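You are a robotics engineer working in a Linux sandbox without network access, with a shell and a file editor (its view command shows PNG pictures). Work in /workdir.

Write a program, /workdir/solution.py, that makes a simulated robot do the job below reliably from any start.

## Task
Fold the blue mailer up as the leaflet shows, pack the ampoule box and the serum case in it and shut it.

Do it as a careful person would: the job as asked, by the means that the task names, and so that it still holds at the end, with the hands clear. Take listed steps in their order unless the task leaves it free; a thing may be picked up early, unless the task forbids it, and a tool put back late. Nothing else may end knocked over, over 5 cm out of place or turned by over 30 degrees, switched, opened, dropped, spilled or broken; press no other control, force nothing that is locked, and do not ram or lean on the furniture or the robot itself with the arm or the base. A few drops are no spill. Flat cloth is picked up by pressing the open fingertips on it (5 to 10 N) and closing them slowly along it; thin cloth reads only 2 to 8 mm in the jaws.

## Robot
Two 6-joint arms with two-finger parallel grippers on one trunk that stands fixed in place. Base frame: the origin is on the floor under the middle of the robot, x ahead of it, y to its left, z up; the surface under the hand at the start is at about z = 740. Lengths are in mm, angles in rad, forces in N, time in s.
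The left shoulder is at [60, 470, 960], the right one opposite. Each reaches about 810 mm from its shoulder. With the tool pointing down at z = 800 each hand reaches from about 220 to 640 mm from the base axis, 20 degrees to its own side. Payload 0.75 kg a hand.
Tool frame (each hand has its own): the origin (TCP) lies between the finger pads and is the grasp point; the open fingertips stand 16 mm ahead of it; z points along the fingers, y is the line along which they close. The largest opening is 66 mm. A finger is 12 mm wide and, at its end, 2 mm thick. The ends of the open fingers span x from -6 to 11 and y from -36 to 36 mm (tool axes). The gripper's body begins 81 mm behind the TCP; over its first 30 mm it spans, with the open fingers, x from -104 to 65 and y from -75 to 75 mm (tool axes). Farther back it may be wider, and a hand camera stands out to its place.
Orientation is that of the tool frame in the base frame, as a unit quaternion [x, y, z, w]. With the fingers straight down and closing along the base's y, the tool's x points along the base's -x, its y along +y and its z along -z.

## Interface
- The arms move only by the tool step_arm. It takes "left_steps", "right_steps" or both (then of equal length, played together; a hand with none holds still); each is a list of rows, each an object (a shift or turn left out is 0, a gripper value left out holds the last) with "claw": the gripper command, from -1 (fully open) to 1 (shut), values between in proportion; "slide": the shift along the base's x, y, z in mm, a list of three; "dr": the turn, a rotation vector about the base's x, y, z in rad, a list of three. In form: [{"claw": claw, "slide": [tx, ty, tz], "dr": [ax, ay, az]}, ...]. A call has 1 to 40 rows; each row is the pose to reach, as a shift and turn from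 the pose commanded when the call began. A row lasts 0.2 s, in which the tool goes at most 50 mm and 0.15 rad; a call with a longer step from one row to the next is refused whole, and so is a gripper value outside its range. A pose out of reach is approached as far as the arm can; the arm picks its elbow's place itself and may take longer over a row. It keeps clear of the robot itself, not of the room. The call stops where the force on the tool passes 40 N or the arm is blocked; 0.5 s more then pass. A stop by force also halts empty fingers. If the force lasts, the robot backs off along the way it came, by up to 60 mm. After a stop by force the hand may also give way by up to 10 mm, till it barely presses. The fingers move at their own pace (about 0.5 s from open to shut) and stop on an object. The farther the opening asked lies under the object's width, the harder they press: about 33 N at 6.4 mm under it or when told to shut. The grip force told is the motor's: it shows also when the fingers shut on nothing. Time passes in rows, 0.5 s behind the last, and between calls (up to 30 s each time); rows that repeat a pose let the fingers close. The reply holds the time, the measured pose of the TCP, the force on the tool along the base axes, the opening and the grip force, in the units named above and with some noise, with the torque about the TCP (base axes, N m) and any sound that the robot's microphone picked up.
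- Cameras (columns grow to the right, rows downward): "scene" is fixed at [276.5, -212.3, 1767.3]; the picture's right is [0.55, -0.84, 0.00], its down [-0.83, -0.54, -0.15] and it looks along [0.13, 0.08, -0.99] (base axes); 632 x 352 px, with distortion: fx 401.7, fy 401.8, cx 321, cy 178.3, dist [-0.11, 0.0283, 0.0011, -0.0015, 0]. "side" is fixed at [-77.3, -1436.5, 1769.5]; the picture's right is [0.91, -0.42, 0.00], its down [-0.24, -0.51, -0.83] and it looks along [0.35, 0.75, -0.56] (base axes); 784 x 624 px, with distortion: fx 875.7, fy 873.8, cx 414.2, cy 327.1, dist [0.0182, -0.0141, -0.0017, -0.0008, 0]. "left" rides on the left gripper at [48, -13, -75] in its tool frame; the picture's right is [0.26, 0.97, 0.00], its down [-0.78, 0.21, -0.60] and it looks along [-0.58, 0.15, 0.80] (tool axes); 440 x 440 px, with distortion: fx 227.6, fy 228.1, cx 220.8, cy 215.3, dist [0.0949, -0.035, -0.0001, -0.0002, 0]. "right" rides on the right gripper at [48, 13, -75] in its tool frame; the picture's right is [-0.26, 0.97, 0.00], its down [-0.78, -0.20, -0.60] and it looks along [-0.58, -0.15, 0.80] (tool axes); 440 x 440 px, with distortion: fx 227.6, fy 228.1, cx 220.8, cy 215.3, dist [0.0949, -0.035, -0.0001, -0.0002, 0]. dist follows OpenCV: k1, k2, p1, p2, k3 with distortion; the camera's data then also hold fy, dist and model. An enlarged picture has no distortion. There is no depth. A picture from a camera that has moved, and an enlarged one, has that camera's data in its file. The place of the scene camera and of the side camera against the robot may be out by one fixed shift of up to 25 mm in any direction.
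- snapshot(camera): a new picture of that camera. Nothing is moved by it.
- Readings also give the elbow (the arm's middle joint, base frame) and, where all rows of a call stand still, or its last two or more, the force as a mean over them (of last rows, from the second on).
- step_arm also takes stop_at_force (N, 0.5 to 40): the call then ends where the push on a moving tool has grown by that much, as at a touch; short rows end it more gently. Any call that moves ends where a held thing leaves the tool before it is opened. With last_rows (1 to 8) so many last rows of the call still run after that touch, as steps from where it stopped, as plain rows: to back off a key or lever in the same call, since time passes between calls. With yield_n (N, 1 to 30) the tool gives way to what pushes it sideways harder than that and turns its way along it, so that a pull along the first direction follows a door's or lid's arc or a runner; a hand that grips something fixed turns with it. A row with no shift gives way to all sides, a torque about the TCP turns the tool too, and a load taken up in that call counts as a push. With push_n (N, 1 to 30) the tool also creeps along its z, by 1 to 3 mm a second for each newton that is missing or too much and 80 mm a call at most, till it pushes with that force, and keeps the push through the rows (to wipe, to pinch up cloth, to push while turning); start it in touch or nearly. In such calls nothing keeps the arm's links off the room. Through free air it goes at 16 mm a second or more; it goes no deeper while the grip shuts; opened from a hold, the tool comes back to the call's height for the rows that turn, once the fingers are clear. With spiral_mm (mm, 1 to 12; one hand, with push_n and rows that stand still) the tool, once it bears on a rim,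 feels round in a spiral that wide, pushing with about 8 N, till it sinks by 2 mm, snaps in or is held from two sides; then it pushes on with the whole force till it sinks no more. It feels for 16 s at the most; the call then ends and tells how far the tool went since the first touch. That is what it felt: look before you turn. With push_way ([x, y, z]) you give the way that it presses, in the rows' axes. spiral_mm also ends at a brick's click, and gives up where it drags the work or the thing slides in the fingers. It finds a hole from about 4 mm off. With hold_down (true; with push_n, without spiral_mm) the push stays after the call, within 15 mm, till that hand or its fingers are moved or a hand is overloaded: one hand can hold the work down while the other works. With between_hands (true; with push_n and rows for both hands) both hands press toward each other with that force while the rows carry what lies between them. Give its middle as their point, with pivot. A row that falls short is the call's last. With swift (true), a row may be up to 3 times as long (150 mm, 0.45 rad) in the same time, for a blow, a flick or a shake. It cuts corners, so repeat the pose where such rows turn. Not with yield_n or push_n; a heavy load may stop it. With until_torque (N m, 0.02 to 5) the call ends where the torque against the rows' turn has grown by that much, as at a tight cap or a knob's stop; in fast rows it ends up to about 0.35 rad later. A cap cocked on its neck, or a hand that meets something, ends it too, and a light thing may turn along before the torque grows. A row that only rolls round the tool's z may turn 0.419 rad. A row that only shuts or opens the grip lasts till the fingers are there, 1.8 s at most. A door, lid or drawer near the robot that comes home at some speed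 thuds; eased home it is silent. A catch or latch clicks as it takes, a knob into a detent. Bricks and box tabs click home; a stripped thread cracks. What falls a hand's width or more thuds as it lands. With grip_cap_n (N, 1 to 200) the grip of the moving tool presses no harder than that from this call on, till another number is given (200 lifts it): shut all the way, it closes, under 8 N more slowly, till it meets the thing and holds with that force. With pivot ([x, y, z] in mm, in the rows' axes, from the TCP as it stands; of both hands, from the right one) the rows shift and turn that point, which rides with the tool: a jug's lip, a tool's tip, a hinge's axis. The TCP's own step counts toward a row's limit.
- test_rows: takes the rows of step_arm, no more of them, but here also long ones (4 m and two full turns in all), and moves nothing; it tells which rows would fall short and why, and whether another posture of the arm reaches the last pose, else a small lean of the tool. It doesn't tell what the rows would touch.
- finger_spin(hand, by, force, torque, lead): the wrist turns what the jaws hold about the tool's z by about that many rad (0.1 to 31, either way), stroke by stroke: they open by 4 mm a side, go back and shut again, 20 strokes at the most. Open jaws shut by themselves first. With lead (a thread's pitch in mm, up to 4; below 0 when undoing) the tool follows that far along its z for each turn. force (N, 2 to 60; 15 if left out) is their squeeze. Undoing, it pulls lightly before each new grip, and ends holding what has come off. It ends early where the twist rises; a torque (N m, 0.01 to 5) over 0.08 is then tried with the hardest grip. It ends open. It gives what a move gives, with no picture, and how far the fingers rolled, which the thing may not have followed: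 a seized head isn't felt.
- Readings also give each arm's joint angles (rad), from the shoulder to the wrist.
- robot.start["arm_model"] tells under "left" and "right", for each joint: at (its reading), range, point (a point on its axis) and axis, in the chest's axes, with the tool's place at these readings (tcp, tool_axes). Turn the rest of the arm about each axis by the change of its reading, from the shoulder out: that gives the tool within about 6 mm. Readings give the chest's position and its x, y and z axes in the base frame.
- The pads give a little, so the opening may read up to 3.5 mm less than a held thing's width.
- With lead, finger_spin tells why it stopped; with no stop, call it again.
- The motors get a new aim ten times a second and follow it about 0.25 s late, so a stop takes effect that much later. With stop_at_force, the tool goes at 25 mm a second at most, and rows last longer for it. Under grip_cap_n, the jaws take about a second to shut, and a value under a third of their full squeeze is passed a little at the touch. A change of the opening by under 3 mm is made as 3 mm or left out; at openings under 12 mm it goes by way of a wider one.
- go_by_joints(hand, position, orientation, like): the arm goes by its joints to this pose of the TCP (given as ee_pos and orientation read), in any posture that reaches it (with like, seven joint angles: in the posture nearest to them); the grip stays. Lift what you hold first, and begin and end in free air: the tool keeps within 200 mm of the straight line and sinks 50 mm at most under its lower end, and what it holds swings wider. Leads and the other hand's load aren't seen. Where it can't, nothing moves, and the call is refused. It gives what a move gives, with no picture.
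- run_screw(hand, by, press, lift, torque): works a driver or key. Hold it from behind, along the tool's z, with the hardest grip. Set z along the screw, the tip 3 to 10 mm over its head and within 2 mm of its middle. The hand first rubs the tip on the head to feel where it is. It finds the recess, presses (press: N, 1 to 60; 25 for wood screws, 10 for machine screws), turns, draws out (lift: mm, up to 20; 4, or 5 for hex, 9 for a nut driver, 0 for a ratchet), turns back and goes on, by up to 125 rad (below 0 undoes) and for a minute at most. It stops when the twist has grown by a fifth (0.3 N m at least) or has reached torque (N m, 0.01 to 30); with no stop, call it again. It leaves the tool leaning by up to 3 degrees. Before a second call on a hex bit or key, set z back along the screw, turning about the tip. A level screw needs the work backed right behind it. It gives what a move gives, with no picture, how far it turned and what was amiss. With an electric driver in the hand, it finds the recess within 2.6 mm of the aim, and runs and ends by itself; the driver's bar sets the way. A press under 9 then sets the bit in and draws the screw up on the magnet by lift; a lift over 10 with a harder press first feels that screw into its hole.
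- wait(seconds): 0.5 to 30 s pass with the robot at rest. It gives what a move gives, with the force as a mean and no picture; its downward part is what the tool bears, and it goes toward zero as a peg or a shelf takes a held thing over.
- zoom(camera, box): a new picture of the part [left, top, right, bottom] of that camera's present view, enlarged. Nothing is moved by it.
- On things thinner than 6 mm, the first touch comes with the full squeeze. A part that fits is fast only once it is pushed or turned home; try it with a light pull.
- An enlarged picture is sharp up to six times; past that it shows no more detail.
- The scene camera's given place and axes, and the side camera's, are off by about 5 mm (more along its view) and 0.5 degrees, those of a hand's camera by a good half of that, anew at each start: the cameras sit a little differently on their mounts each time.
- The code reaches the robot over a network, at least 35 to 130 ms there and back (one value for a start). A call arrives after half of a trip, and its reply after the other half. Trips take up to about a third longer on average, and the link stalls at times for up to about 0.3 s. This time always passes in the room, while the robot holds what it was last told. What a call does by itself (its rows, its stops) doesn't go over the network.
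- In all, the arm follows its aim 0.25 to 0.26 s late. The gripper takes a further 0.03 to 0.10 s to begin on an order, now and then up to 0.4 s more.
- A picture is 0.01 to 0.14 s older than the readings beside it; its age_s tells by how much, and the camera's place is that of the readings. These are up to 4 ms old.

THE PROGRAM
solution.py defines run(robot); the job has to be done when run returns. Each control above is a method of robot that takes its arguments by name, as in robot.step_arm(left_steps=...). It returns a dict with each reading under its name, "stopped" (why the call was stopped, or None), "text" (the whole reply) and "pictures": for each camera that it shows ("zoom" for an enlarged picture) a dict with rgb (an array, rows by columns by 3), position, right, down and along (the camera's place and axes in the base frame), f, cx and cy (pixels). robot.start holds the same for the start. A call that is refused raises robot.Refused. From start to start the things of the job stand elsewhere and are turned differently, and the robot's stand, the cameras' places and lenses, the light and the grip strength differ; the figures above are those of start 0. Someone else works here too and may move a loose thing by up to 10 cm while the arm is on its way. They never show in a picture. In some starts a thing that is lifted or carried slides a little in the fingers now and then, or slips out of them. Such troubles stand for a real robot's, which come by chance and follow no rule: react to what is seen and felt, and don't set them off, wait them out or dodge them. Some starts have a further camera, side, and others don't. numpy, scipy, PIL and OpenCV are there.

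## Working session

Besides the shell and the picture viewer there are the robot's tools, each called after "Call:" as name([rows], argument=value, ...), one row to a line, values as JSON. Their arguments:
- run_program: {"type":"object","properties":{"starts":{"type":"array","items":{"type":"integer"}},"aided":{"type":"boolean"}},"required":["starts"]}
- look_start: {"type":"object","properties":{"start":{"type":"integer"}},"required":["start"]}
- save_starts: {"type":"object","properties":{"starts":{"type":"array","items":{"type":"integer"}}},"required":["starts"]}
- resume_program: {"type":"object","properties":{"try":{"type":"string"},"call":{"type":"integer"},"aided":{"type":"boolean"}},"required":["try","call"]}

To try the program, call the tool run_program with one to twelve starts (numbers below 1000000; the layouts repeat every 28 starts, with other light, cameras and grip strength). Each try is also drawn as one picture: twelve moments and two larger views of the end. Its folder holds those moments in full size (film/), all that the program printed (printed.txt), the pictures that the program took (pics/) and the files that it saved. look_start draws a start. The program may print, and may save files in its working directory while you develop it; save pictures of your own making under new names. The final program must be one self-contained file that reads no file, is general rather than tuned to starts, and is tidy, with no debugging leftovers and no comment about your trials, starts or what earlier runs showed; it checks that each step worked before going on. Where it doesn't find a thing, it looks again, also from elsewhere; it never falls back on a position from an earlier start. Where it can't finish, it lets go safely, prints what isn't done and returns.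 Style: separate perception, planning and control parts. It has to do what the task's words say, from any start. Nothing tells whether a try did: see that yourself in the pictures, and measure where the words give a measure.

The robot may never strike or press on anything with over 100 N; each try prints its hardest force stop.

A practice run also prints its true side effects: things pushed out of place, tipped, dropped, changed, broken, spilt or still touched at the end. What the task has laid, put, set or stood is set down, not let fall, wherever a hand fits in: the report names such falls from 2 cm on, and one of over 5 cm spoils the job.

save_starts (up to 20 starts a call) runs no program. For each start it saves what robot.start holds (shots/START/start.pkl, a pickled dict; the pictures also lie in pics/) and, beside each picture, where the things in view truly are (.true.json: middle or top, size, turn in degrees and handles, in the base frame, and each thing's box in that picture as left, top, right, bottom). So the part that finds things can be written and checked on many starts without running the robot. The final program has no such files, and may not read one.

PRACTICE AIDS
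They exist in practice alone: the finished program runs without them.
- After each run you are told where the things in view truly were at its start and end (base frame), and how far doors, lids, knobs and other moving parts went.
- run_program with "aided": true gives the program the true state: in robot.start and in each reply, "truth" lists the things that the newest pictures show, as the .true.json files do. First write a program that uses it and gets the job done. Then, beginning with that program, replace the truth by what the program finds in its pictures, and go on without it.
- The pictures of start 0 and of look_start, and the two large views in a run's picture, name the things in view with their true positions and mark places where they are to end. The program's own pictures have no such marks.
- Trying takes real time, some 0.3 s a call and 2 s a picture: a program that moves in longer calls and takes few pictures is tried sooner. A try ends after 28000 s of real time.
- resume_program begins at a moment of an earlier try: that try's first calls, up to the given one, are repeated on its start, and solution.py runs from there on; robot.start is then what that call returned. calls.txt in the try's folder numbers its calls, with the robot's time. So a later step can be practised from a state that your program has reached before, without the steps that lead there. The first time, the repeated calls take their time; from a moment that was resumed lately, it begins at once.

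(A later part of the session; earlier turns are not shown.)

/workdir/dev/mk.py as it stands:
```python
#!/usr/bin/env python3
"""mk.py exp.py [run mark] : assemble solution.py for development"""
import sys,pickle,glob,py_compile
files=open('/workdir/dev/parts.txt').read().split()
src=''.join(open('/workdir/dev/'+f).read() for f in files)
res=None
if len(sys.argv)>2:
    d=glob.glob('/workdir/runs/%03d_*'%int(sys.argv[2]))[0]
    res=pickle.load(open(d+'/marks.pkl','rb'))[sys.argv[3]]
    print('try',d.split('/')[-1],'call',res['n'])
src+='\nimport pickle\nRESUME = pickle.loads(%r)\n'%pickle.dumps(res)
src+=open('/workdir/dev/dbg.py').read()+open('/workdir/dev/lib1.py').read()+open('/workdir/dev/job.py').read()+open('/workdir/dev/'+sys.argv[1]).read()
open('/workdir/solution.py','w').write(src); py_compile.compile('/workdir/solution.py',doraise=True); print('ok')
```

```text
truly, parts that move: blue mailer right lid wing turns from 90 (shut) to 0 (open) degrees: 0 at the start, 0 to 0 on the way, 0 at the end; blue mailer right back ear turns from 90 (shut) to 0 (open) degrees: 0 at the start, 0 to 0.2 on the way, 0.2 at the end; blue mailer lid turns from 90 (shut) to 0 (open) degrees: -0 at the start, -0 to -0 on the way, 0 at the end; blue mailer left front ear turns from 90 (shut) to 0 (open) degrees: -0 at the start, -0 to -0 on the way, 0 at the end; blue mailer tuck flap turns from 90 (shut) to 0 (open) degrees: -0 at the start, -0 to -0 on the way, -0 at the end; blue mailer left outer wall turns from 90 (shut) to 0 (open) degrees: -0 at the start, -0.1 to -0 on the way, 0 at the end; blue mailer left wall top turns from 90 (shut) to 0 (open) degrees: 0 at the start, 0 to 0.7 on the way, 0.7 at the end; blue mailer right inner wall turns from 90 (shut) to 0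 (open) degrees: 0 at the start, 0 to 0 on the way, -0 at the end
ck wall; folding the ears in; folding the right wall; folding the left wall; packing the ampoule box; packing the serum case; folding the lid's flaps; shutting the lid.
 117 WITHDRAW stopped in row 6 (right hand): the force on the tool passed its limit at 40 N (the reading
end call 120 t 221 cpu 17

start 12: the program ran to its end; ended at 333 s after 154 calls; force stops 0; side effects: none; picture: runs/067_start12/film.png
truly, at the start (base frame, mm): blue mailer middle [369.0, -140.0, 741.0], turned -109.0 degrees; ampoule box middle [396.0, 194.0, 749.0], turned -37.0 degrees; blue mailer inside top [373.0, -141.0, 743.0], turned -109.0 degrees; serum case middle [448.0, -485.0, 749.0], turned 6.0 degrees; blue mailer left front ear middle [325.0, -1.0, 741.0], turned to -0.0 degrees (shut 90.0, open 0.0); blue mailer left wall top middle [422.0, 9.0, 741.0], turned to 0.0 degrees (shut 90.0, open 0.0); blue mailer left outer wall middle [410.0, -23.0, 741.0], turned to -0.0 degrees (shut 90.0, open 0.0); blue mailer left inner wall middle [433.0, 40.0, 741.0], turned to 0.0 degrees (shut 90.0, open 0.0); blue mailer right wall top middle [316.0, -289.0, 741.0], turned to 0.0 degrees (shut 90.0, open 0.0); blue mailer right inner wall middle [305.0, -320.0, 741.0], turned to 0.0 degrees (shut 90.0, open 0.0); blue mailer right outer wall middle [328.0, -257.0, 741.0], turned to -0.0 degrees (shut 90.0, open 0.0); blue mailer right back ear middle [414.0, -279.0, 741.0], turned to 0.0 degrees (shut 90.0, open 0.0); blue mailer front wall middle [285.0, -110.0, 741.0], turned to 0.0 degrees (shut 90.0, open 0.0); blue mailer right front ear middle [247.0, -220.0, 741.0], turned to -0.0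 degrees (shut 90.0, open 0.0); blue mailer left back ear middle [491.0, -60.0, 741.0], turned to 0.0 degrees (shut 90.0, open 0.0); blue mailer right lid wing middle [502.0, -298.0, 741.0], turned to 0.0 degrees (shut 90.0, open 0.0)
truly, at the end (base frame, mm): blue mailer middle [369.0, -140.0, 741.0], turned -109.0 degrees; ampoule box middle [396.0, 194.0, 749.0], turned -37.0 degrees; blue mailer inside top [373.0, -141.0, 743.0], turned -109.0 degrees; serum case middle [448.0, -485.0, 749.0], turned 6.0 degrees; scrap tray middle [360.0, 410.0, 755.0], turned -90.0 degrees; element middle [310.0, 555.0, 762.0], turned -90.0 degrees; blue mailer right inner wall middle [305.0, -320.0, 741.0], turned to 0.0 degrees (shut 90.0, open 0.0); blue mailer right wall top middle [316.0, -289.0, 741.0], turned to 0.0 degrees (shut 90.0, open 0.0); clogged element middle [460.0, 560.0, 762.0], turned -90.0 degrees; blue mailer right outer wall middle [328.0, -257.0, 741.0], turned to -0.0 degrees (shut 90.0, open 0.0); blue mailer right back ear middle [414.0, -279.0, 741.0], turned to 0.0 degrees (shut 90.0, open 0.0); blue mailer right lid wing middle [502.0, -298.0, 741.0], turned to 0.0 degrees (shut 90.0, open 0.0); blue mailer right front ear middle [247.0, -220.0, 741.0], turned to -0.0 degrees (shut 90.0, open 0.0); blue mailer back wall middle [454.0, -170.0, 741.0], turned to -0.0 degrees (shut 90.0, open 0.0); blue mailer lid middle [536.0, -199.0, 741.0], turned to -0.0 degrees (shut 90.0, open 0.0); blue mailer front wall middle [285.0, -110.0, 741.0], turned to 0.0 degrees (shut 90.0, open 0.0)
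truly, parts that move: blue mailer left front ear turns from 90 (shut) to 0 (open) degrees: -0 at the start, -0 to -0 on the way, -0 at the end; blue mailer left wall top turns from 90 (shut) to 0 (open) degrees: 0 at the start, 0 to 0 on the way, 0 at the end; blue mailer left outer wall turns from 90 (shut) to 0 (open) degrees: -0 at the start, -0 to -0 on the way, -0 at the end; blue mailer left inner wall turns from 90 (shut) to 0 (open) degrees: 0 at the start, 0 to 0 on the way, 0 at the end; blue mailer right wall top turns from 90 (shut) to 0 (open) degrees: 0 at the start, 0 to 0 on the way, 0 at the end; blue mailer right inner wall turns from 90 (shut) to 0 (open) degrees: 0 at the start, 0 to 0 on the way, 0 at the end; blue mailer right outer wall turns from 90 (shut) to 0 (open) degrees: -0 at the start, -0 to -0 on the way, -0 at the end; blue mailer right back ear turns from 90 (shut) to 0 (open) degrees: 0 at the start, 0 to 0 on the way, 0 at the end
ps; raising the back wall; folding the front wall; folding the back wall; folding the ears in; folding the right wall; folding the left wall; packing the ampoule box; packing the serum case; folding the lid's flaps; shutting the lid.
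 152 WITHDRAW it did not come out right
end call 154 t 333 cpu 23
```

```bash
cd /workdir/dev/v2; ./lg.sh 67 0 2 | tail -40; cat lg.sh; wc -l *.py
```

```text
#!/bin/bash
# lg.sh run start first_stage [last_stage]
f=$(ls -d /workdir/runs/0*$1_start$2)/log.txt; a=$3; b=$(( ${4:-$3} + 1 ))
sed "s/np.float64//g" $f | awk -v a=$a -v b=$b '/^== /{s=$2} s>=a && s<b' | cut -c1-${W:-200}
   184 a_math.py
   172 b_model.py
   432 c_see.py
   589 d_plan.py
    75 dry.py
   148 e_control.py
   489 f_job.py
    12 mk.py
    20 show.py
     4 sub.py
    19 t_follow.py
    16 t_roll.py
    17 t_see.py
    15 t_slid.py
    10 t_van.py
    13 t_wing.py
   147 z_dev.py
  2362 total
```

```bash
cd /workdir; ls runs | tail -14; d=runs/067_start0; ls $d; tail -30 $d/log.txt; tail -30 $d/printed.txt
```

```text
066_start7
066_start9
067_start0
067_start1
067_start10
067_start11
067_start12
067_start2
067_start3
067_start4
067_start5
067_start6
067_start7
067_start8
calls.txt
film
film.png
log.txt
looks.pkl
marks.pkl
pics
printed.txt
solution.py
strokes.txt
== 0 finding the mailer (call 1, t 0)
== 1 making room (call 42, t 86)
 45  ampoule box [433.  138.5 749. ] 100 ('true', [436.0, 139.0, 749.0], 101.0, 0)
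 47  ampoule box [433.5 138.  749. ] 102 ('true', [436.0, 139.0, 749.0], 101.0, 0)
 51  ampoule box [432.  139.5 749. ] 101 ('true', [436.0, 139.0, 749.0], 101.0, 0)
 54  ampoule box [432.5 139.  749. ] 101 ('true', [436.0, 139.0, 749.0], 101.0, 0)
 58 grip 50.4 held (array([4.3, 0.4, 8.9]), '0') ('true', array([ 6.1, -3.9,  9.3]), 0)
 60 grip 50.4 held (array([4.3, 0.4, 8.9]), '0') ('true', array([ 6.7, -3.5,  8.7]), 0)
 62 grip 50.4 held (array([4.3, 0.4, 8.9]), '0') ('true', array([7.5, 2.5, 9.4]), 1)
 64 grip 50.4 held (array([4.3, 0.4, 8.9]), '0') ('true', array([8.3, 2.7, 9.1]), 1)
 66 grip 50.4 held (array([4.3, 0.4, 8.9]), '0') ('true', array([7.6, 2.7, 8.9]), 1)
 74  ampoule box [555. 253. 749.] 46 ('true', [557.0, 248.0, 749.0], -135.0, 0)
 76  serum case [ 303.5 -441.   749. ] 140 ('true', [310.0, -441.0, 749.0], 141.0, 0)
 79 look r v2 sh 0.92 at 367 -152 -113 err -4.0 -0.6 0.5
 80 > left holds outer wall
 84 > right holds outer wall
 95 look r v2 sh 0.95 at 331 -74 -94 err -3.5 -0.7 0.3
 96 > left holds outer wall
 100 > right holds outer wall
 111 look r v2 sh 0.95 at 328 -71 -92 err -3.6 -0.7 0.1
Stopped while easing the side flaps: Can't pickle <class '<run_path>.Block'>: import of module '<run_path>' failed.
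Not done: easing the side flaps; raising the back wall; folding the front wall; folding the back wall; folding the ears in; folding the right wall; folding the left wall; packing the ampoule box; packing the serum case; folding the lid's flaps; shutting the lid.
 112 WITHDRAW it did not come out right
end call 115 t 200 cpu 15
ps; raising the back wall; folding the front wall; folding the back wall; folding the ears in; folding the right wall; folding the left wall; packing the ampoule box; packing the serum case; folding the lid's flaps; shutting the lid.
 112 WITHDRAW it did not come out right
end call 115 t 200 cpu 15
```

```bash
cd /workdir/dev/v2; cat z_dev.py mk.py
```

```text
# ---------------------------------------------------------------- development only
import pickle, sys, traceback, time
np.set_printoptions(precision=1, suppress=True, linewidth=200)
TRUTH, MARKS, LOOKS, FRESH = {}, {}, [], {}
def short(n): return ''.join(w[0] for w in n.split()).upper() if ' ' in n else n
def mine(n): return n.replace('blue mailer ', '').replace(' wall top', ' top').replace(' wall', '').replace('lid wing', 'wing').replace(' flap', '')
class Spy:
    def __init__(self, robot):
        self._r = robot; self.start = robot.start; self.Refused = robot.Refused; self.n = RESUME['n'] if RESUME else 0; self.t = 0
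    def __getattr__(self, name):
        def call(**k):
            self.n += 1
            if self.t > PEEK.get('until', 2300): raise KeyboardInterrupt
            r = getattr(self._r, name)(**k); self.t = r.get('time', self.t)
            for t in r.get('truth', []): TRUTH[mine(t['name'])] = FRESH[mine(t['name'])] = t
            if r.get('stopped'): print('   STOPPED call', self.n, r['stopped'][:110], r['left_wrist_force'], r['right_wrist_force'], [f.name for f in traceback.extract_stack()[-7:-3]])
            for l in r.get('text', '').split('\n'):
                if l.startswith('heard'): print('   call', self.n, l[:80])
            return r
        return call
def told(job, names=()):
    m = job.sight.mailer; t = FRESH.get('blue mailer'); s = 'at %.0f %.0f %.0f' % (*m.T[:2, 3], heading(m.T))
    if t: s += ' err %.1f %.1f %.1f' % (*(m.T[:2, 3] - t['centre'][:2]), heading(m.T) - t['yaw']) + (' TILT %d' % t['tilt'] if t['tilt'] else '')
    tr = {n: t['now'] for n, t in FRESH.items() if 'now' in t}; A = dict(m.angles)
    for h in HANDS:
        A[h + ' inner'] += A.pop(h + ' top')
        if h + ' inner' in tr: tr[h + ' inner'] += TRUTH.get(h + ' top', {}).get('now', 0)
    names = list(names) + [n.replace('outer', 'inner') for n in names if 'outer' in n]
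    for n in A:
        if n in names or (n in tr and abs(tr[n] - A[n]) > 5): s += ' %s%s=%.0f/%s' % ('' if n in names else '*', short(n), A[n], '%.0f' % tr[n] if n in tr else '?')
    return s
_follow = Sight.follow
def follow(self, views, guess, doubts, whole):
    t0 = time.process_time(); fit = _follow(self, views, guess, doubts, whole); self.last = (fit, len(views), time.process_time() - t0)
    LOOKS.append(dict(n=SPY.n, views=[(v.name, cv2.imencode('.png', v.cam.rgb)[1], v.cam.T, v.cam.K, v.cam.dist, v.joints) for v in views], guess=(guess.T, guess.angles), doubts=[list(w[0])[0] for w in doubts],
                      truth=dict(FRESH), old=dict(TRUTH), sight=(self.grey, self.offset, self.mount), fit=(fit.mailer.T, fit.mailer.angles)))
    return fit
Sight.follow = follow
_look = Job.look
def look(self, hand, parts=(), *a, **k):
    FRESH.clear()
    try: _look(self, hand, parts, *a, **k)
    finally:
        names = [self.bench(hand).name(p) for p in parts]; fit, n, cpu = self.sight.last
        print(' %d look %s v%d sh %.2f%s' % (SPY.n, hand[0], n, fit.share(), ''.join(' %.2f~%.1f' % (fit.share(carried_by([k])), fit.error[k]) for k in names)), told(self, names))
Job.look = look
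def wrap_log(cls, name, text):
    f = getattr(cls, name)
    def g(self, *a, **k):
        print(' %d' % SPY.n, text(self, *a)); return f(self, *a, **k)
    setattr(cls, name, g)
wrap_log(Job, 'work', lambda s, h, p, o, *a: '> %s %s %s' % (h, p.__name__[5:], a or ''))
wrap_log(Job, 'trim', lambda s, h: '> %s trims from opening %.1f' % (h, s.rig.opening(h)))
wrap_log(Job, 'roll', lambda s, h: '> %s rolls' % h)
wrap_log(Job, 'press', lambda s, h, hold, T: '> %s holds %s' % (h, hold))
wrap_log(Job, 'withdraw', lambda s: 'WITHDRAW ' + getattr(s, 'trouble', '')[:90])
_check = Job.check_load
def check_load(self, hand):
    FRESH.clear(); T = self.rig.pose(hand)
    try: _check(self, hand)
    finally:
        load = self.rig.load[hand]; t = min((TRUTH[n] for n in GOODS if n in TRUTH), key=lambda t: np.linalg.norm(T[:3, 3] - t['centre'])) if TRUTH else None
        print(' %d grip %.1f' % (SPY.n, self.rig.opening(hand)), 'held', load and (load.T[:3, 3], '%.0f' % deg(math.acos(min(1, (T @ load.T)[2, 2])))), t and ('true', apply(inv(T), t['centre']), t['tilt']))
Job.check_load = check_load
_block = Sight.block
def block(self, views, name, near, *a):
    b = _block(self, views, name, near, *a); t = TRUTH.get(name)
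    LOOKS.append(dict(n=SPY.n, views=[(v.name, cv2.imencode('.png', v.cam.rgb)[1], v.cam.T, v.cam.K, v.cam.dist, v.joints) for v in views], guess=(self.mailer.T, self.mailer.angles), block=(name, near), old=dict(TRUTH), sight=(self.grey, self.offset, self.mount)))
    print(' %d  %s' % (SPY.n, name), None if b is None else '%s %.0f' % (b.T[:3, 3], heading(b.T)), t and ('true', t['centre'], t['yaw'], t['tilt']))
    return b
Sight.block = block
def mark(job, index):
    rig, S = job.rig, job.sight; rig.wait(0.5)
    MARKS[index] = dict(n=SPY.n, index=index, state=pickle.dumps(({k: v for k, v in rig.__dict__.items() if k in ('cmd', 'aim', 'bias', 'way', 'cap')}, (S.grey, S.offset, S.mount), S.mailer and (S.mailer.T, S.mailer.angles),
                                                                  {k: v for k, v in job.__dict__.items() if k not in ('rig', 'sight')})))
    pickle.dump(MARKS, open('marks.pkl', 'wb'))
_stages = Job.stages
def stages(job):
    first = 0
    if RESUME:
        r, (job.sight.grey, job.sight.offset, job.sight.mount), m, j = pickle.loads(RESUME['state']); job.rig.__dict__.update(r); job.__dict__.update(j); job.sight.mailer = Mailer(*m); first = RESUME['index']
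    def wrapped(i, name, f):
        def g():
            if i > first: mark(job, i)
            print('== %d %s (call %d, t %.0f)' % (i, name, SPY.n, SPY.t)); sys.stdout.flush()
            try: f()
            except (Failed, Setback, Unreachable): raise
            except Exception: traceback.print_exc(file=sys.stdout); raise
        return name, g
    return [wrapped(i, n, f) for i, (n, f) in enumerate(_stages(job)) if first <= i <= LAST]
Job.stages = stages
FILM = []
def film(rgb, tag):
    im = cv2.resize(np.ascontiguousarray(rgb[:, :, ::-1]), (int(300 * rgb.shape[1] / rgb.shape[0]), 300), interpolation=cv2.INTER_AREA)
    x = max(0, (im.shape[1] - 380) // 2); im = np.ascontiguousarray(im[:, x:x + 380]); im = np.pad(im, ((0, 0), (0, 380 - im.shape[1]), (0, 0)))
    cv2.putText(im, tag, (5, 20), 0, 0.6, (0, 255, 255), 2); FILM.append(im); ims = FILM[-16:]; ims = ims + [0 * im] * (-len(ims) % 4)
    cv2.imwrite('sheet.png', np.vstack([np.hstack(ims[i:i + 4]) for i in range(0, len(ims), 4)]))
def peek(rig, hand, tag, cam='side', w=130):
    M = rig.sight.mailer.T; FRESH.clear()
    try: c = rig.snapshot(cam)
    except Exception: cam = 'scene'; c = rig.snapshot(cam)
    p = rig.pose(hand)[:3, 3]; z = rig.robot.zoom(camera=cam, box=c.box_round(np.array([p + c.T[:3, 0] * w * a * 1.25 + c.T[:3, 1] * w * b for a in (-1, 1) for b in (-1, 1)]), c.T))
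    film(z['pictures']['zoom']['rgb'], tag); t = FRESH.get('blue mailer')
    print('   peek', tag, 'tcp', apply(inv(M), p), 'off', M[:3, :3].T @ (p - rig.target(hand)[:3, 3]), 'F', M[:3, :3].T @ rig.now[hand + '_wrist_force'], 'op', rig.opening(hand), t and (t['centre'], t['yaw'], t['tilt']),
          ' '.join('%s=%d' % (short(n), t['now']) for n, t in sorted(FRESH.items()) if 'now' in t and any(k in n for k in PEEK['parts'])))
_perform = Rig.perform
STROKES = open('strokes.txt', 'w')
def perform(self, hand, strokes):
    who = [f.name for f in traceback.extract_stack()[-5:-1] if f.name not in ('g', '<lambda>')][-2:]
    for i, s in enumerate(strokes):
        if not hasattr(s, 'peek'):
            try: _perform(self, hand, [s])
            finally:
                M = self.sight.mailer.T; p = self.pose(hand)[:3, 3]
                print(SPY.n, hand[0], '/'.join(who), i, 'tcp', apply(inv(M), p), 'off', M[:3, :3].T @ (p - self.target(hand)[:3, 3]), 'F', M[:3, :3].T @ self.now[hand + '_wrist_force'], 'op', self.opening(hand),
                      'other %.0f' % np.linalg.norm(self.now[OTHER[hand] + '_wrist_force']), file=STROKES); STROKES.flush()
            continue
        rows = self.stroke_rows(hand, s)
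        for k in range(0, len(rows), PEEK['every']):
            try: self.play({hand: rows[k:k + PEEK['every']]}, s.cap)
            finally: peek(self, hand, '%s %d' % (s.peek, k), PEEK.get('cam', 'side'), PEEK.get('w', 130))
        if s.settle: self.settle(hand, 0.7)
Rig.perform = perform
def peeking(name, which):
    f = globals()[name]
    def g(*a):
        plan = f(*a); flat = plan if isinstance(plan, list) else sum(plan, [])
        for i in which: flat[i].peek = i
        return plan
    g.__name__ = name; globals()[name] = g
for _n, _w in PEEK.get('plans', {}).items(): peeking(_n, _w)
if PEEK.get('once'):
    def _att(self, count):
        self.trouble = 'once'; yield from range(min(count, PEEK['once'])); raise Failed('once')
    Job.attempts = _att
_run = run
def run(robot):
    global SPY
    SPY = Spy(robot); f = open('log.txt', 'w'); old = sys.stdout; sys.stdout = f
    try: _run(SPY)
    except KeyboardInterrupt: print('OUT OF TIME')
    except Exception: traceback.print_exc(file=f)
    finally:
        print('end call', SPY.n, 't %.0f cpu %.0f' % (SPY.t, time.process_time())); sys.stdout = old; f.close(); pickle.dump(LOOKS, open('looks.pkl', 'wb'))
        print(''.join(open('log.txt').readlines()[-4:])[-300:])
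#!/usr/bin/env python3
"""mk.py final | mk.py [last stage] [run stage] : assemble solution.py"""
import os,sys,pickle,glob,py_compile
D='/workdir/dev/v2/'
src=''.join(open(D+f).read() for f in ('a_math.py','b_model.py','c_see.py','d_plan.py','e_control.py','f_job.py'))
if sys.argv[1:2]!=['final']:
    res=None
    if len(sys.argv)>2:
        d=glob.glob('/workdir/runs/%03d_*'%int(sys.argv[2]))[0]; res=pickle.load(open(d+'/marks.pkl','rb'))[int(sys.argv[3])]
        print('try',d.split('/')[-1],'call',res['n'])
    src+='\nimport pickle\nRESUME = pickle.loads(%r)\nLAST = %d\n'%(pickle.dumps(res),int(sys.argv[1]) if len(sys.argv)>1 else 99)+'PEEK = %s\n'%os.environ.get('PEEK','{}')+open(D+'z_dev.py').read()
open('/workdir/solution.py','w').write(src); py_compile.compile('/workdir/solution.py',doraise=True); print('ok')
```

```bash
cd /workdir/dev/v2; cat f_job.py
```

```text
# ====================================================================== the job

NEAR_PLACE, FAR_PLACE = lying(322, -70, TABLE_Z, -90), lying(380, -60, TABLE_Z, -90)
SPARE_PLACES = {'left': lying(555, 245, TABLE_Z, 45), 'right': lying(400, -470, TABLE_Z, 0)}
WALLS = ('back', 'front')


class Failed(Exception):
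    pass


def within(A, B, distance, angle):
    apart = gap(A, B)
    return apart[0] < distance and apart[1] < rad(angle)


class Job:
    """The steps of the job. Each is looked at when it is done, and done again where it has not worked."""

    def __init__(self, robot):
        self.sight = Sight()
        self.rig = Rig(robot, self.sight)
        self.place = NEAR_PLACE
        self.holds = {}
        self.held_at = None
        self.shaken = False
        self.trims = 0
        self.gripped = None

    def stages(self):
        return [('finding the mailer', self.survey), ('making room', self.make_room), ('easing the side flaps', self.ease_flaps),
                ('raising the back wall', self.raise_back), ('folding the front wall', self.fold_front), ('folding the back wall', self.fold_back),
                ('folding the ears in', self.fold_ears), ('folding the right wall', lambda: self.fold_side('right', 'floor end', 'ears')),
                ('folding the left wall', lambda: self.fold_side('left', 'wall top', 'wall top')),
                ('packing the ampoule box', self.pack_ampoules), ('packing the serum case', self.pack_serum),
                ("folding the lid's flaps", self.fold_lid_flaps), ('shutting the lid', self.shut)]

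    def bench(self, hand):
        return Bench(hand, self.sight.mailer)

    # ------------------------------------------------------------------ looking

    def overview(self):
        return self.rig.overview(np.vstack(self.sight.mailer.outlines()))

    def whole_table(self):
        return self.rig.view('scene')

    def find_blank(self):
        view = self.whole_table()
        mailer, share = self.sight.search(view, Mailer(FAR_PLACE))
        if share < 0.4:
            raise Setback('the flat mailer is not in sight')
        self.sight.mailer = self.sight.refine([view], mailer, 10, {}, [6, 4, 3]).mailer

    def survey(self):
        """Finds the flat blank, and measures the errors of the arms and cameras by looking at it from many sides."""
        rig, sight = self.rig, self.sight
        for hand in HANDS:
            rig.anchor(hand)
        sight.grey['scene'] = table_colour([rig.snapshot('scene')])
        for _ in self.attempts(4):
            with self.guarded():
                self.find_blank()
                views = [self.overview()]
                for hand in HANDS:
                    shots = []
                    for q in survey_postures(hand, sight.mailer):
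                        rig.swing(hand, joint_line(rig.joints(hand), q), OPEN)
                        shots.append((rig.snapshot(hand), rig.read_joints(hand)))
                    rig.swing(hand, joint_line(rig.joints(hand), posture(hand, rest_pose(hand))))
                    sight.grey[hand] = table_colour([cam for cam, _ in shots])
                    views += [View(hand, cam, sight.grey[hand], joints) for cam, joints in shots]
                if sight.calibrate(views + [self.overview()]):
                    return

    def look(self, hand, parts=()):
        """Measures the mailer with the scene camera and a free hand's; the named creases may stand anywhere."""
        names = [self.bench(hand).name(part) for part in parts]
        for _ in range(3):
            guess, views, found = self.sight.mailer, [], False
            for T in self.rig.room(hand).vantages(guess.middle(names or ['base'])):
                self.rig.travel(hand, T, OPEN)
                views = (views or [self.overview()]) + [self.rig.view(hand)]
                fit = self.sight.follow(views, self.sight.mailer, [crease_ways(name) for name in names], self.whole_table)
                if fit.share() > 0.55:
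                    self.sight.mailer, found = fit.mailer, not any(fit.amiss(*carried_by([name])) for name in names)
                if fit.sure(names) or len(views) > 3 or not within(self.sight.mailer.T, guess.T, 30, 15):
                    break
            if not found:
                raise Setback('the mailer is not clearly seen')
            if within(self.sight.mailer.T, guess.T, 30, 15):
                return

    def glance(self):
        """Measures the mailer with the scene camera alone; tells whether it lies where it did."""
        mailer = self.sight.mailer
        fit = self.sight.follow([self.overview()], mailer, [], self.whole_table)
        if fit.share() < 0.55:
            raise Setback('the mailer is not clearly seen')
        unmoved = within(fit.mailer.T, mailer.T, 7, 3)
        self.sight.mailer = mailer if unmoved else fit.mailer
        return unmoved

    def find(self, name):
        """Looks for a thing to pack from one place after another."""
        for hand, T in lookouts(HANDS if name == 'ampoule box' else HANDS[::-1]):
            self.rig.travel(hand, T, OPEN)
            views = [self.whole_table(), self.rig.view(hand)]
            near = self.sight.spot(views, name)
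            block = None if near is None else self.sight.block(views, name, near)
            if block is not None:
                return block
            self.rig.travel(hand, rest_pose(hand))
        raise Setback('the %s is not in sight' % name)

    def inspect(self, hand, name, near):
        block = self.sight.block([self.rig.overview(near[None], 80), self.rig.view(hand)], name, near)
        if block is None:
            raise Setback('the %s is not where it was' % name)
        return block

    # ------------------------------------------------------------------ attempts

    def attempts(self, count):
        self.trouble = 'it did not come out right'
        yield from range(count)
        raise Failed(self.trouble)

    @contextlib.contextmanager
    def guarded(self):
        """After a setback, takes the hands away, so that the attempt can be made again."""
        try:
            yield
        except (Setback, Unreachable) as trouble:
            self.trouble, self.shaken = str(trouble), True
            self.withdraw()

    def withdraw(self):
        """Sets down what is carried, lets go and takes both hands to their rest poses."""
        rig = self.rig
        for hand in sorted(HANDS, key=lambda hand: hand in self.holds):
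            if rig.load[hand] is not None:
                with contextlib.suppress(Setback, Unreachable):
                    self.set_down(hand, SPARE_PLACES[hand], 100)
            loosen = [] if hand in self.holds else [Stroke(shifted(rig.pose(hand), UP * 2), rig.opening(hand) + 12, pace=20, dwell=2)]
            self.forget_hold(hand)
            rig.load[hand] = None
            for _ in range(3):
                with contextlib.suppress(Setback, Unreachable):
                    if rig.room(hand).clearance(rig.pose(hand), rig.opening(hand)) < 15:
                        strokes, loosen = loosen + plan_release(rig.pose(hand)), []
                        rig.perform(hand, strokes)
                    rig.travel(hand, rest_pose(hand), OPEN)
                    rig.anchor(hand)
                    break

    # ------------------------------------------------------------------ holding and moving the mailer

    def forget_hold(self, hand):
        """Ears that are let go spring back, and so do the walls, unless the other side is rolled."""
        if self.holds.pop(hand, None) == 'ears':
            self.expect(hand, {'back ear': 77, 'front ear': 75})
            if self.bench(OTHER[hand]).angle('outer') < 80:
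                self.expect(hand, {'back': 59, 'front': 60})

    def release(self, hand):
        if hand in self.holds:
            self.rig.perform(hand, plan_release(self.rig.pose(hand), 35 if self.holds[hand] == 'ears' else 10))
            self.forget_hold(hand)
        self.rig.travel(hand, rest_pose(hand), OPEN)

    def release_both(self):
        for hand in sorted(HANDS, key=lambda hand: hand in self.holds):
            self.release(hand)

    def press(self, hand, hold, T):
        plan = plan_hold(T, hold)
        self.rig.approach(hand, plan)
        if not self.holds and not self.glance():
            raise Setback('the mailer has moved')
        self.rig.perform(hand, plan[1:])
        self.holds[hand], self.held_at = hold, self.sight.mailer.T

    def square(self, distance=18, angle=6):
        """Slides the mailer to its place under both hands, if it is farther from there than given."""
        if self.shaken:
            self.look('right')
            self.shaken = False
        for _ in range(4):
            if within(self.sight.mailer.T, self.place, distance, angle):
                return
            self.release_both()
            grips, moves = plan_slide(self.sight.mailer, self.place)
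            if not grips:
                return
            for hand, (hold, T) in grips.items():
                self.press(hand, hold, T)
            self.rig.play({hand: self.rig.stroke_rows(hand, Stroke([move @ T for move in moves], push=-UP * 12)) for hand, (_, T) in grips.items()})
            self.sight.mailer = self.sight.mailer.placed(moves[-1] @ self.sight.mailer.T)
            self.release_both()
            self.look('right')

    def move_to(self, place):
        self.place = place
        for _ in self.attempts(4):
            with self.guarded():
                self.look('right')
                return self.square(9, 3)

    def holding(self, hand, hold):
        slipped = hold == 'ears' and self.bench(hand).upright() < 78
        return self.holds == {hand: hold} and within(self.held_at, self.sight.mailer.T, 9, 4) and not slipped

    def hold(self, hand, hold):
        """Has one hand hold the mailer in the given way, unless it already does."""
        if not self.holding(hand, hold):
            self.release_both()
            self.square()
            if hold == 'ears':
                self.cinch(hand)
            else:
                self.press(hand, hold, hold_pose(self.bench(hand), hold)[0])

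    def cinch(self, hand):
        self.hold(OTHER[hand], 'floor middle')
        self.look(hand, WALLS)
        self.work(hand, plan_cinch, {'back': 87, 'front': 87, 'back ear': 100, 'front ear': 100})
        self.holds[hand], self.trims = 'ears', 0
        self.release(OTHER[hand])

    def trim(self, hand):
        self.rig.perform(hand, plan_trim(self.bench(hand), self.rig.target(hand), self.rig.opening(hand)))
        self.expect(hand, {'back': 87, 'front': 87})
        self.trims += 1

    # ------------------------------------------------------------------ folding

    def expect(self, hand, angles):
        bench = self.bench(hand)
        self.sight.mailer = bench.mailer.folded({bench.name(part): angle for part, angle in angles.items()})

    def work(self, hand, planner, outcome, *args):
        plan = planner(self.bench(hand), *args)
        self.rig.approach(hand, plan)
        self.rig.perform(hand, plan[1:])
        self.expect(hand, outcome)

    def fold(self, hand, hold, parts, done, act, count=7):
        """While the other hand holds the mailer, the hand acts on the named creases until a look shows that they are done."""
        for attempt in self.attempts(count + 1):
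            with self.guarded():
                self.hold(OTHER[hand], hold)
                self.look(hand, parts)
                if done(self.bench(hand)):
                    return
                if attempt < count and self.holding(OTHER[hand], hold):
                    act(self.bench(hand))

    def ease_flap(self, hand, hold):
        self.fold(hand, hold, ['outer'], lambda bench: bench.lift('inner', 221.6, 0) > 8,
                  lambda bench: self.work(hand, plan_pry, {'top': 8, 'inner': 4}, 'inner'))

    def ease_flaps(self):
        for hand in HANDS:
            self.ease_flap(hand, 'floor side')

    def raise_back(self):
        for _ in self.attempts(3):
            if self.bench('right').lift('wing', 134.8, 192) < 7:
                self.fold('right', 'lid', ['wing'], lambda bench: bench.lift('wing', 134.8, 192) > 7,
                          lambda bench: self.work('right', plan_pry, {'wing': 12}, 'wing'))
            self.fold('right', 'floor front', ['back', 'wing'], lambda bench: bench.angle('back') > 24 or bench.lift('wing', 134.8, 192) < 5,
                      lambda bench: self.work('right', plan_back, {'back': 35}, 96))
            if self.sight.mailer.angles['back'] > 24:
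                return self.move_to(FAR_PLACE)

    def fold_front(self):
        def act(bench):
            if bench.angle('front') < 7:
                self.work('right', plan_pry, {'front': 14}, 'front')
            else:
                self.work('right', plan_front, {'front': 69})

        self.fold('right', 'floor back', ['front'], lambda bench: bench.angle('front') > 58, act, 10)

    def fold_back(self):
        self.fold('right', 'inner wall', ['back', 'wing'], lambda bench: bench.angle('back') > 56,
                  lambda bench: self.work('right', plan_back, {'back': 65}, 142))

    def fold_ears(self):
        for hand, wall in itertools.product(HANDS[::-1], WALLS):
            self.fold(hand, 'floor middle', [wall, wall + ' ear'], lambda bench: bench.angle(wall + ' ear') > 64,
                      lambda bench: self.work(hand, plan_ear, {wall + ' ear': 75}, wall))

    def raise_side(self, hand, hold):
        def act(bench):
            if bench.lift('inner', 221.6, 0) < 5:
                self.work(hand, plan_pry, {'top': 8, 'inner': 4}, 'inner')
            else:
                self.work(hand, plan_raise_side, {'outer': 45, 'top': 25, 'inner': 9})

        self.fold(hand, hold, ['outer'], lambda bench: bench.angle('outer') > 30, act)

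    def roll(self, hand):
        """Rolls a side flap, and squeezes and presses it until its tabs are heard to click."""
        rig, bench = self.rig, self.bench(hand)
        clicks = rig.clicks
        self.work(hand, plan_roll_side, {'outer': 48, 'top': 60, 'inner': 40})
        for attempt in range(3):
            if attempt:
                rig.perform(hand, plan_squeeze(bench))
            if rig.opening(hand) < 24:
                rig.perform(hand, plan_latch(bench))
            if rig.clicks > clicks:
                break
        if rig.opening(hand) < 24:
            self.expect(hand, {'outer': 90, 'top': 86, 'inner': 94, 'back ear': 90, 'front ear': 90, 'back': 88, 'front': 89})
        rig.perform(hand, plan_unhand_side(bench, 30 if rig.clicks > clicks else 56))

    def roll_side(self, hand, hold):
        def rolled(bench):
            return bench.angle('outer') > 84 and bench.angle('top') + bench.angle('inner') > 165

        def act(bench):
            if bench.angle('wing') > 4:
                self.work(hand, plan_bend_wing, {'wing': 0}, -10 - bench.angle('wing'))
            elif hold != 'ears' or walls_ready(bench, 0.7 * self.trims):
                self.roll(hand)
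            elif self.trims < 2:
                self.trim(OTHER[hand])
            else:
                self.release_both()

        self.fold(hand, hold, [*WALLS, 'outer', 'wing'], rolled, act, 14)
        with self.guarded():
            self.work(hand, plan_seat, {})

    def fold_side(self, hand, first_hold, second_hold):
        self.raise_side(hand, first_hold)
        self.roll_side(hand, second_hold)

    def fold_wing(self, hand):
        def act(bench):
            if bench.angle('wing') < 24:
                top = 72 if bench.angle('tuck') > 20 else 104
                self.work(hand, plan_bend_wing, {'wing': top / 2}, top)
            else:
                self.work(hand, plan_wing, {'wing': 95}, 2 if bench.angle('wing') < 70 else 25)

        self.fold(hand, 'wall top, aslant', ['lid', 'wing'], lambda bench: bench.angle('wing') > 86, act)

    def fold_lid_flaps(self):
        self.fold_wing('left')
        self.fold('right', 'wall top, aslant', ['lid', 'tuck'], lambda bench: bench.angle('tuck') > 45,
                  lambda bench: self.work('right', plan_tuck, {'tuck': 56}))
        self.fold_wing('right')

    def shut(self):
        for _ in self.attempts(6):
            with self.guarded():
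                if lid_lean(self.bench('right')) > 72:
                    self.work('right', plan_press_lid, {'lid': 90})
                else:
                    self.close_lid()
                self.release_both()
                self.rig.wait(5)
                self.look('right', ['lid', 'tuck'])
                if lid_lean(self.bench('right')) > 86:
                    return

    def close_lid(self):
        self.hold('left', 'wall top, aslant')
        self.look('right', ['lid', 'tuck'])
        guide, home = plan_shut(self.bench('right'))
        self.rig.approach('right', guide + home)
        self.rig.perform('right', guide[1:])
        self.rig.perform('left', plan_release(self.rig.pose('left')))
        self.holds.clear()
        self.rig.perform('right', home)
        self.sight.mailer = self.sight.mailer.folded({'lid': 90, 'tuck': 90, 'left wing': 90, 'right wing': 90})

    # ------------------------------------------------------------------ the things to pack

    def pick(self, name):
        """Grips a thing and lifts it a little; gives the hand that holds it."""
        rig, block = self.rig, self.find(name)
        hand = 'left' if block.T[1, 3] > self.sight.mailer.T[1, 3] else 'right'
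        self.release(OTHER[hand])
        way = easiest_way(hand, block)
        opening = OPEN if self.sight.mailer.distance(block.T[None, :3, 3])[0] > 20 else block.size[1] + 8
        rig.travel(hand, shifted(grasp_pose(block, way), UP * 90), opening)
        for height in (30, 0):
            seen = self.inspect(hand, name, block.T[:3, 3]).facing(block)
            if not within(seen.T, block.T, 30, 25):
                raise Setback('the %s has moved' % name)
            block = seen
            rig.perform(hand, [Stroke(shifted(grasp_pose(block, way), UP * height), pace=10, settle=height > 0)])
        rig.perform(hand, [Stroke(grasp_pose(block, way), block.size[1] - 6, dwell=4)])
        rig.load[hand] = Block(inv(rig.pose(hand)) @ block.T, block.size)
        self.gripped = rig.load[hand], rig.view(hand)
        return hand

    def check_load(self, hand):
        """Makes sure that the hand still holds its load, and measures how that has slid in the fingers."""
        rig = self.rig
        if abs(rig.opening(hand) - rig.load[hand].size[1]) > 4.5:
            rig.load[hand] = None
            raise Setback('the %s hand holds nothing' % hand)
        rig.load[hand] = self.sight.slid(*self.gripped, rig.view(hand)) or rig.load[hand]

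    def set_down(self, hand, place, height, leans=(-8, 30)):
        """Carries the load at the given height over a place, and sets it down there."""
        def goal(up):
            self.check_load(hand)
            return shifted(placing_pose(hand, rig.load[hand], place, leans), UP * up)

        rig = self.rig
        rise = goal(height)[2, 3] - rig.target(hand)[2, 3]
        rig.perform(hand, [Stroke(shifted(rig.target(hand), UP * rise), pace=15)])
        rig.travel(hand, goal(height))
        rig.perform(hand, [Stroke(goal(height - 15), pace=10, settle=True)])
        rig.perform(hand, [Stroke(goal(28), pace=12)])
        T = goal(0)
        rig.perform(hand, [Stroke(shifted(T, UP * 10), pace=8), Stroke(T, pace=4)])
        rig.load[hand] = None
        rig.perform(hand, [Stroke(T, rig.opening(hand) + 7, dwell=3), Stroke(shifted(T, UP * 40), pace=10), Stroke(shifted(T, UP * 100), pace=25)])

    def make_room(self):
        """Sets aside what lies where the blank and the hands have to go, and slides the blank within reach of both hands."""
        for name in GOODS:
            for _ in self.attempts(5):
                with self.guarded():
                    if not in_the_way(self.find(name)):
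                        break
                    hand = self.pick(name)
                    self.set_down(hand, SPARE_PLACES[hand], 70)
                    self.release(hand)
        self.move_to(NEAR_PLACE)

    def packed(self, hand, name, X):
        """Where a thing lies in the box, in the mailer's frame."""
        block = self.inspect(hand, name, apply(self.sight.mailer.T, [X, 4, 12]))
        return Block(inv(self.sight.mailer.T) @ block.T, block.size)

    def pack(self, name, X):
        for _ in self.attempts(6):
            with self.guarded():
                self.release_both()
                self.square()
                self.look('left' if X < 0 else 'right')
                hand = self.pick(name)
                self.set_down(hand, self.sight.mailer.T @ lying(X, 4, BOARD, 90), 100, (8, 24))
                block = self.packed(hand, name, X)
                if leaves_room(block):
                    return block

    def pack_ampoules(self):
        block = self.pack('ampoule box', -27)
        for _ in self.attempts(4):
            with self.guarded():
                self.release('left')
                self.look('right')
                self.work('right', plan_shove, {}, block.corners()[:, 0].max(), -18)
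                self.look('right')
                block = self.packed('right', 'ampoule box', -44)
                if block.corners()[:, 0].max() < -11:
                    return

    def pack_serum(self):
        self.pack('serum case', 24)


def run(robot):
    job = Job(robot)
    stages = job.stages()
    for number, (name, stage) in enumerate(stages):
        try:
            stage()
        except Exception as trouble:
            print('Stopped while %s: %s.' % (name, trouble))
            print('Not done: %s.' % '; '.join(name for name, _ in stages[number:]))
            break
    else:
        print('The mailer is folded, packed and shut.')
        job.withdraw()
```

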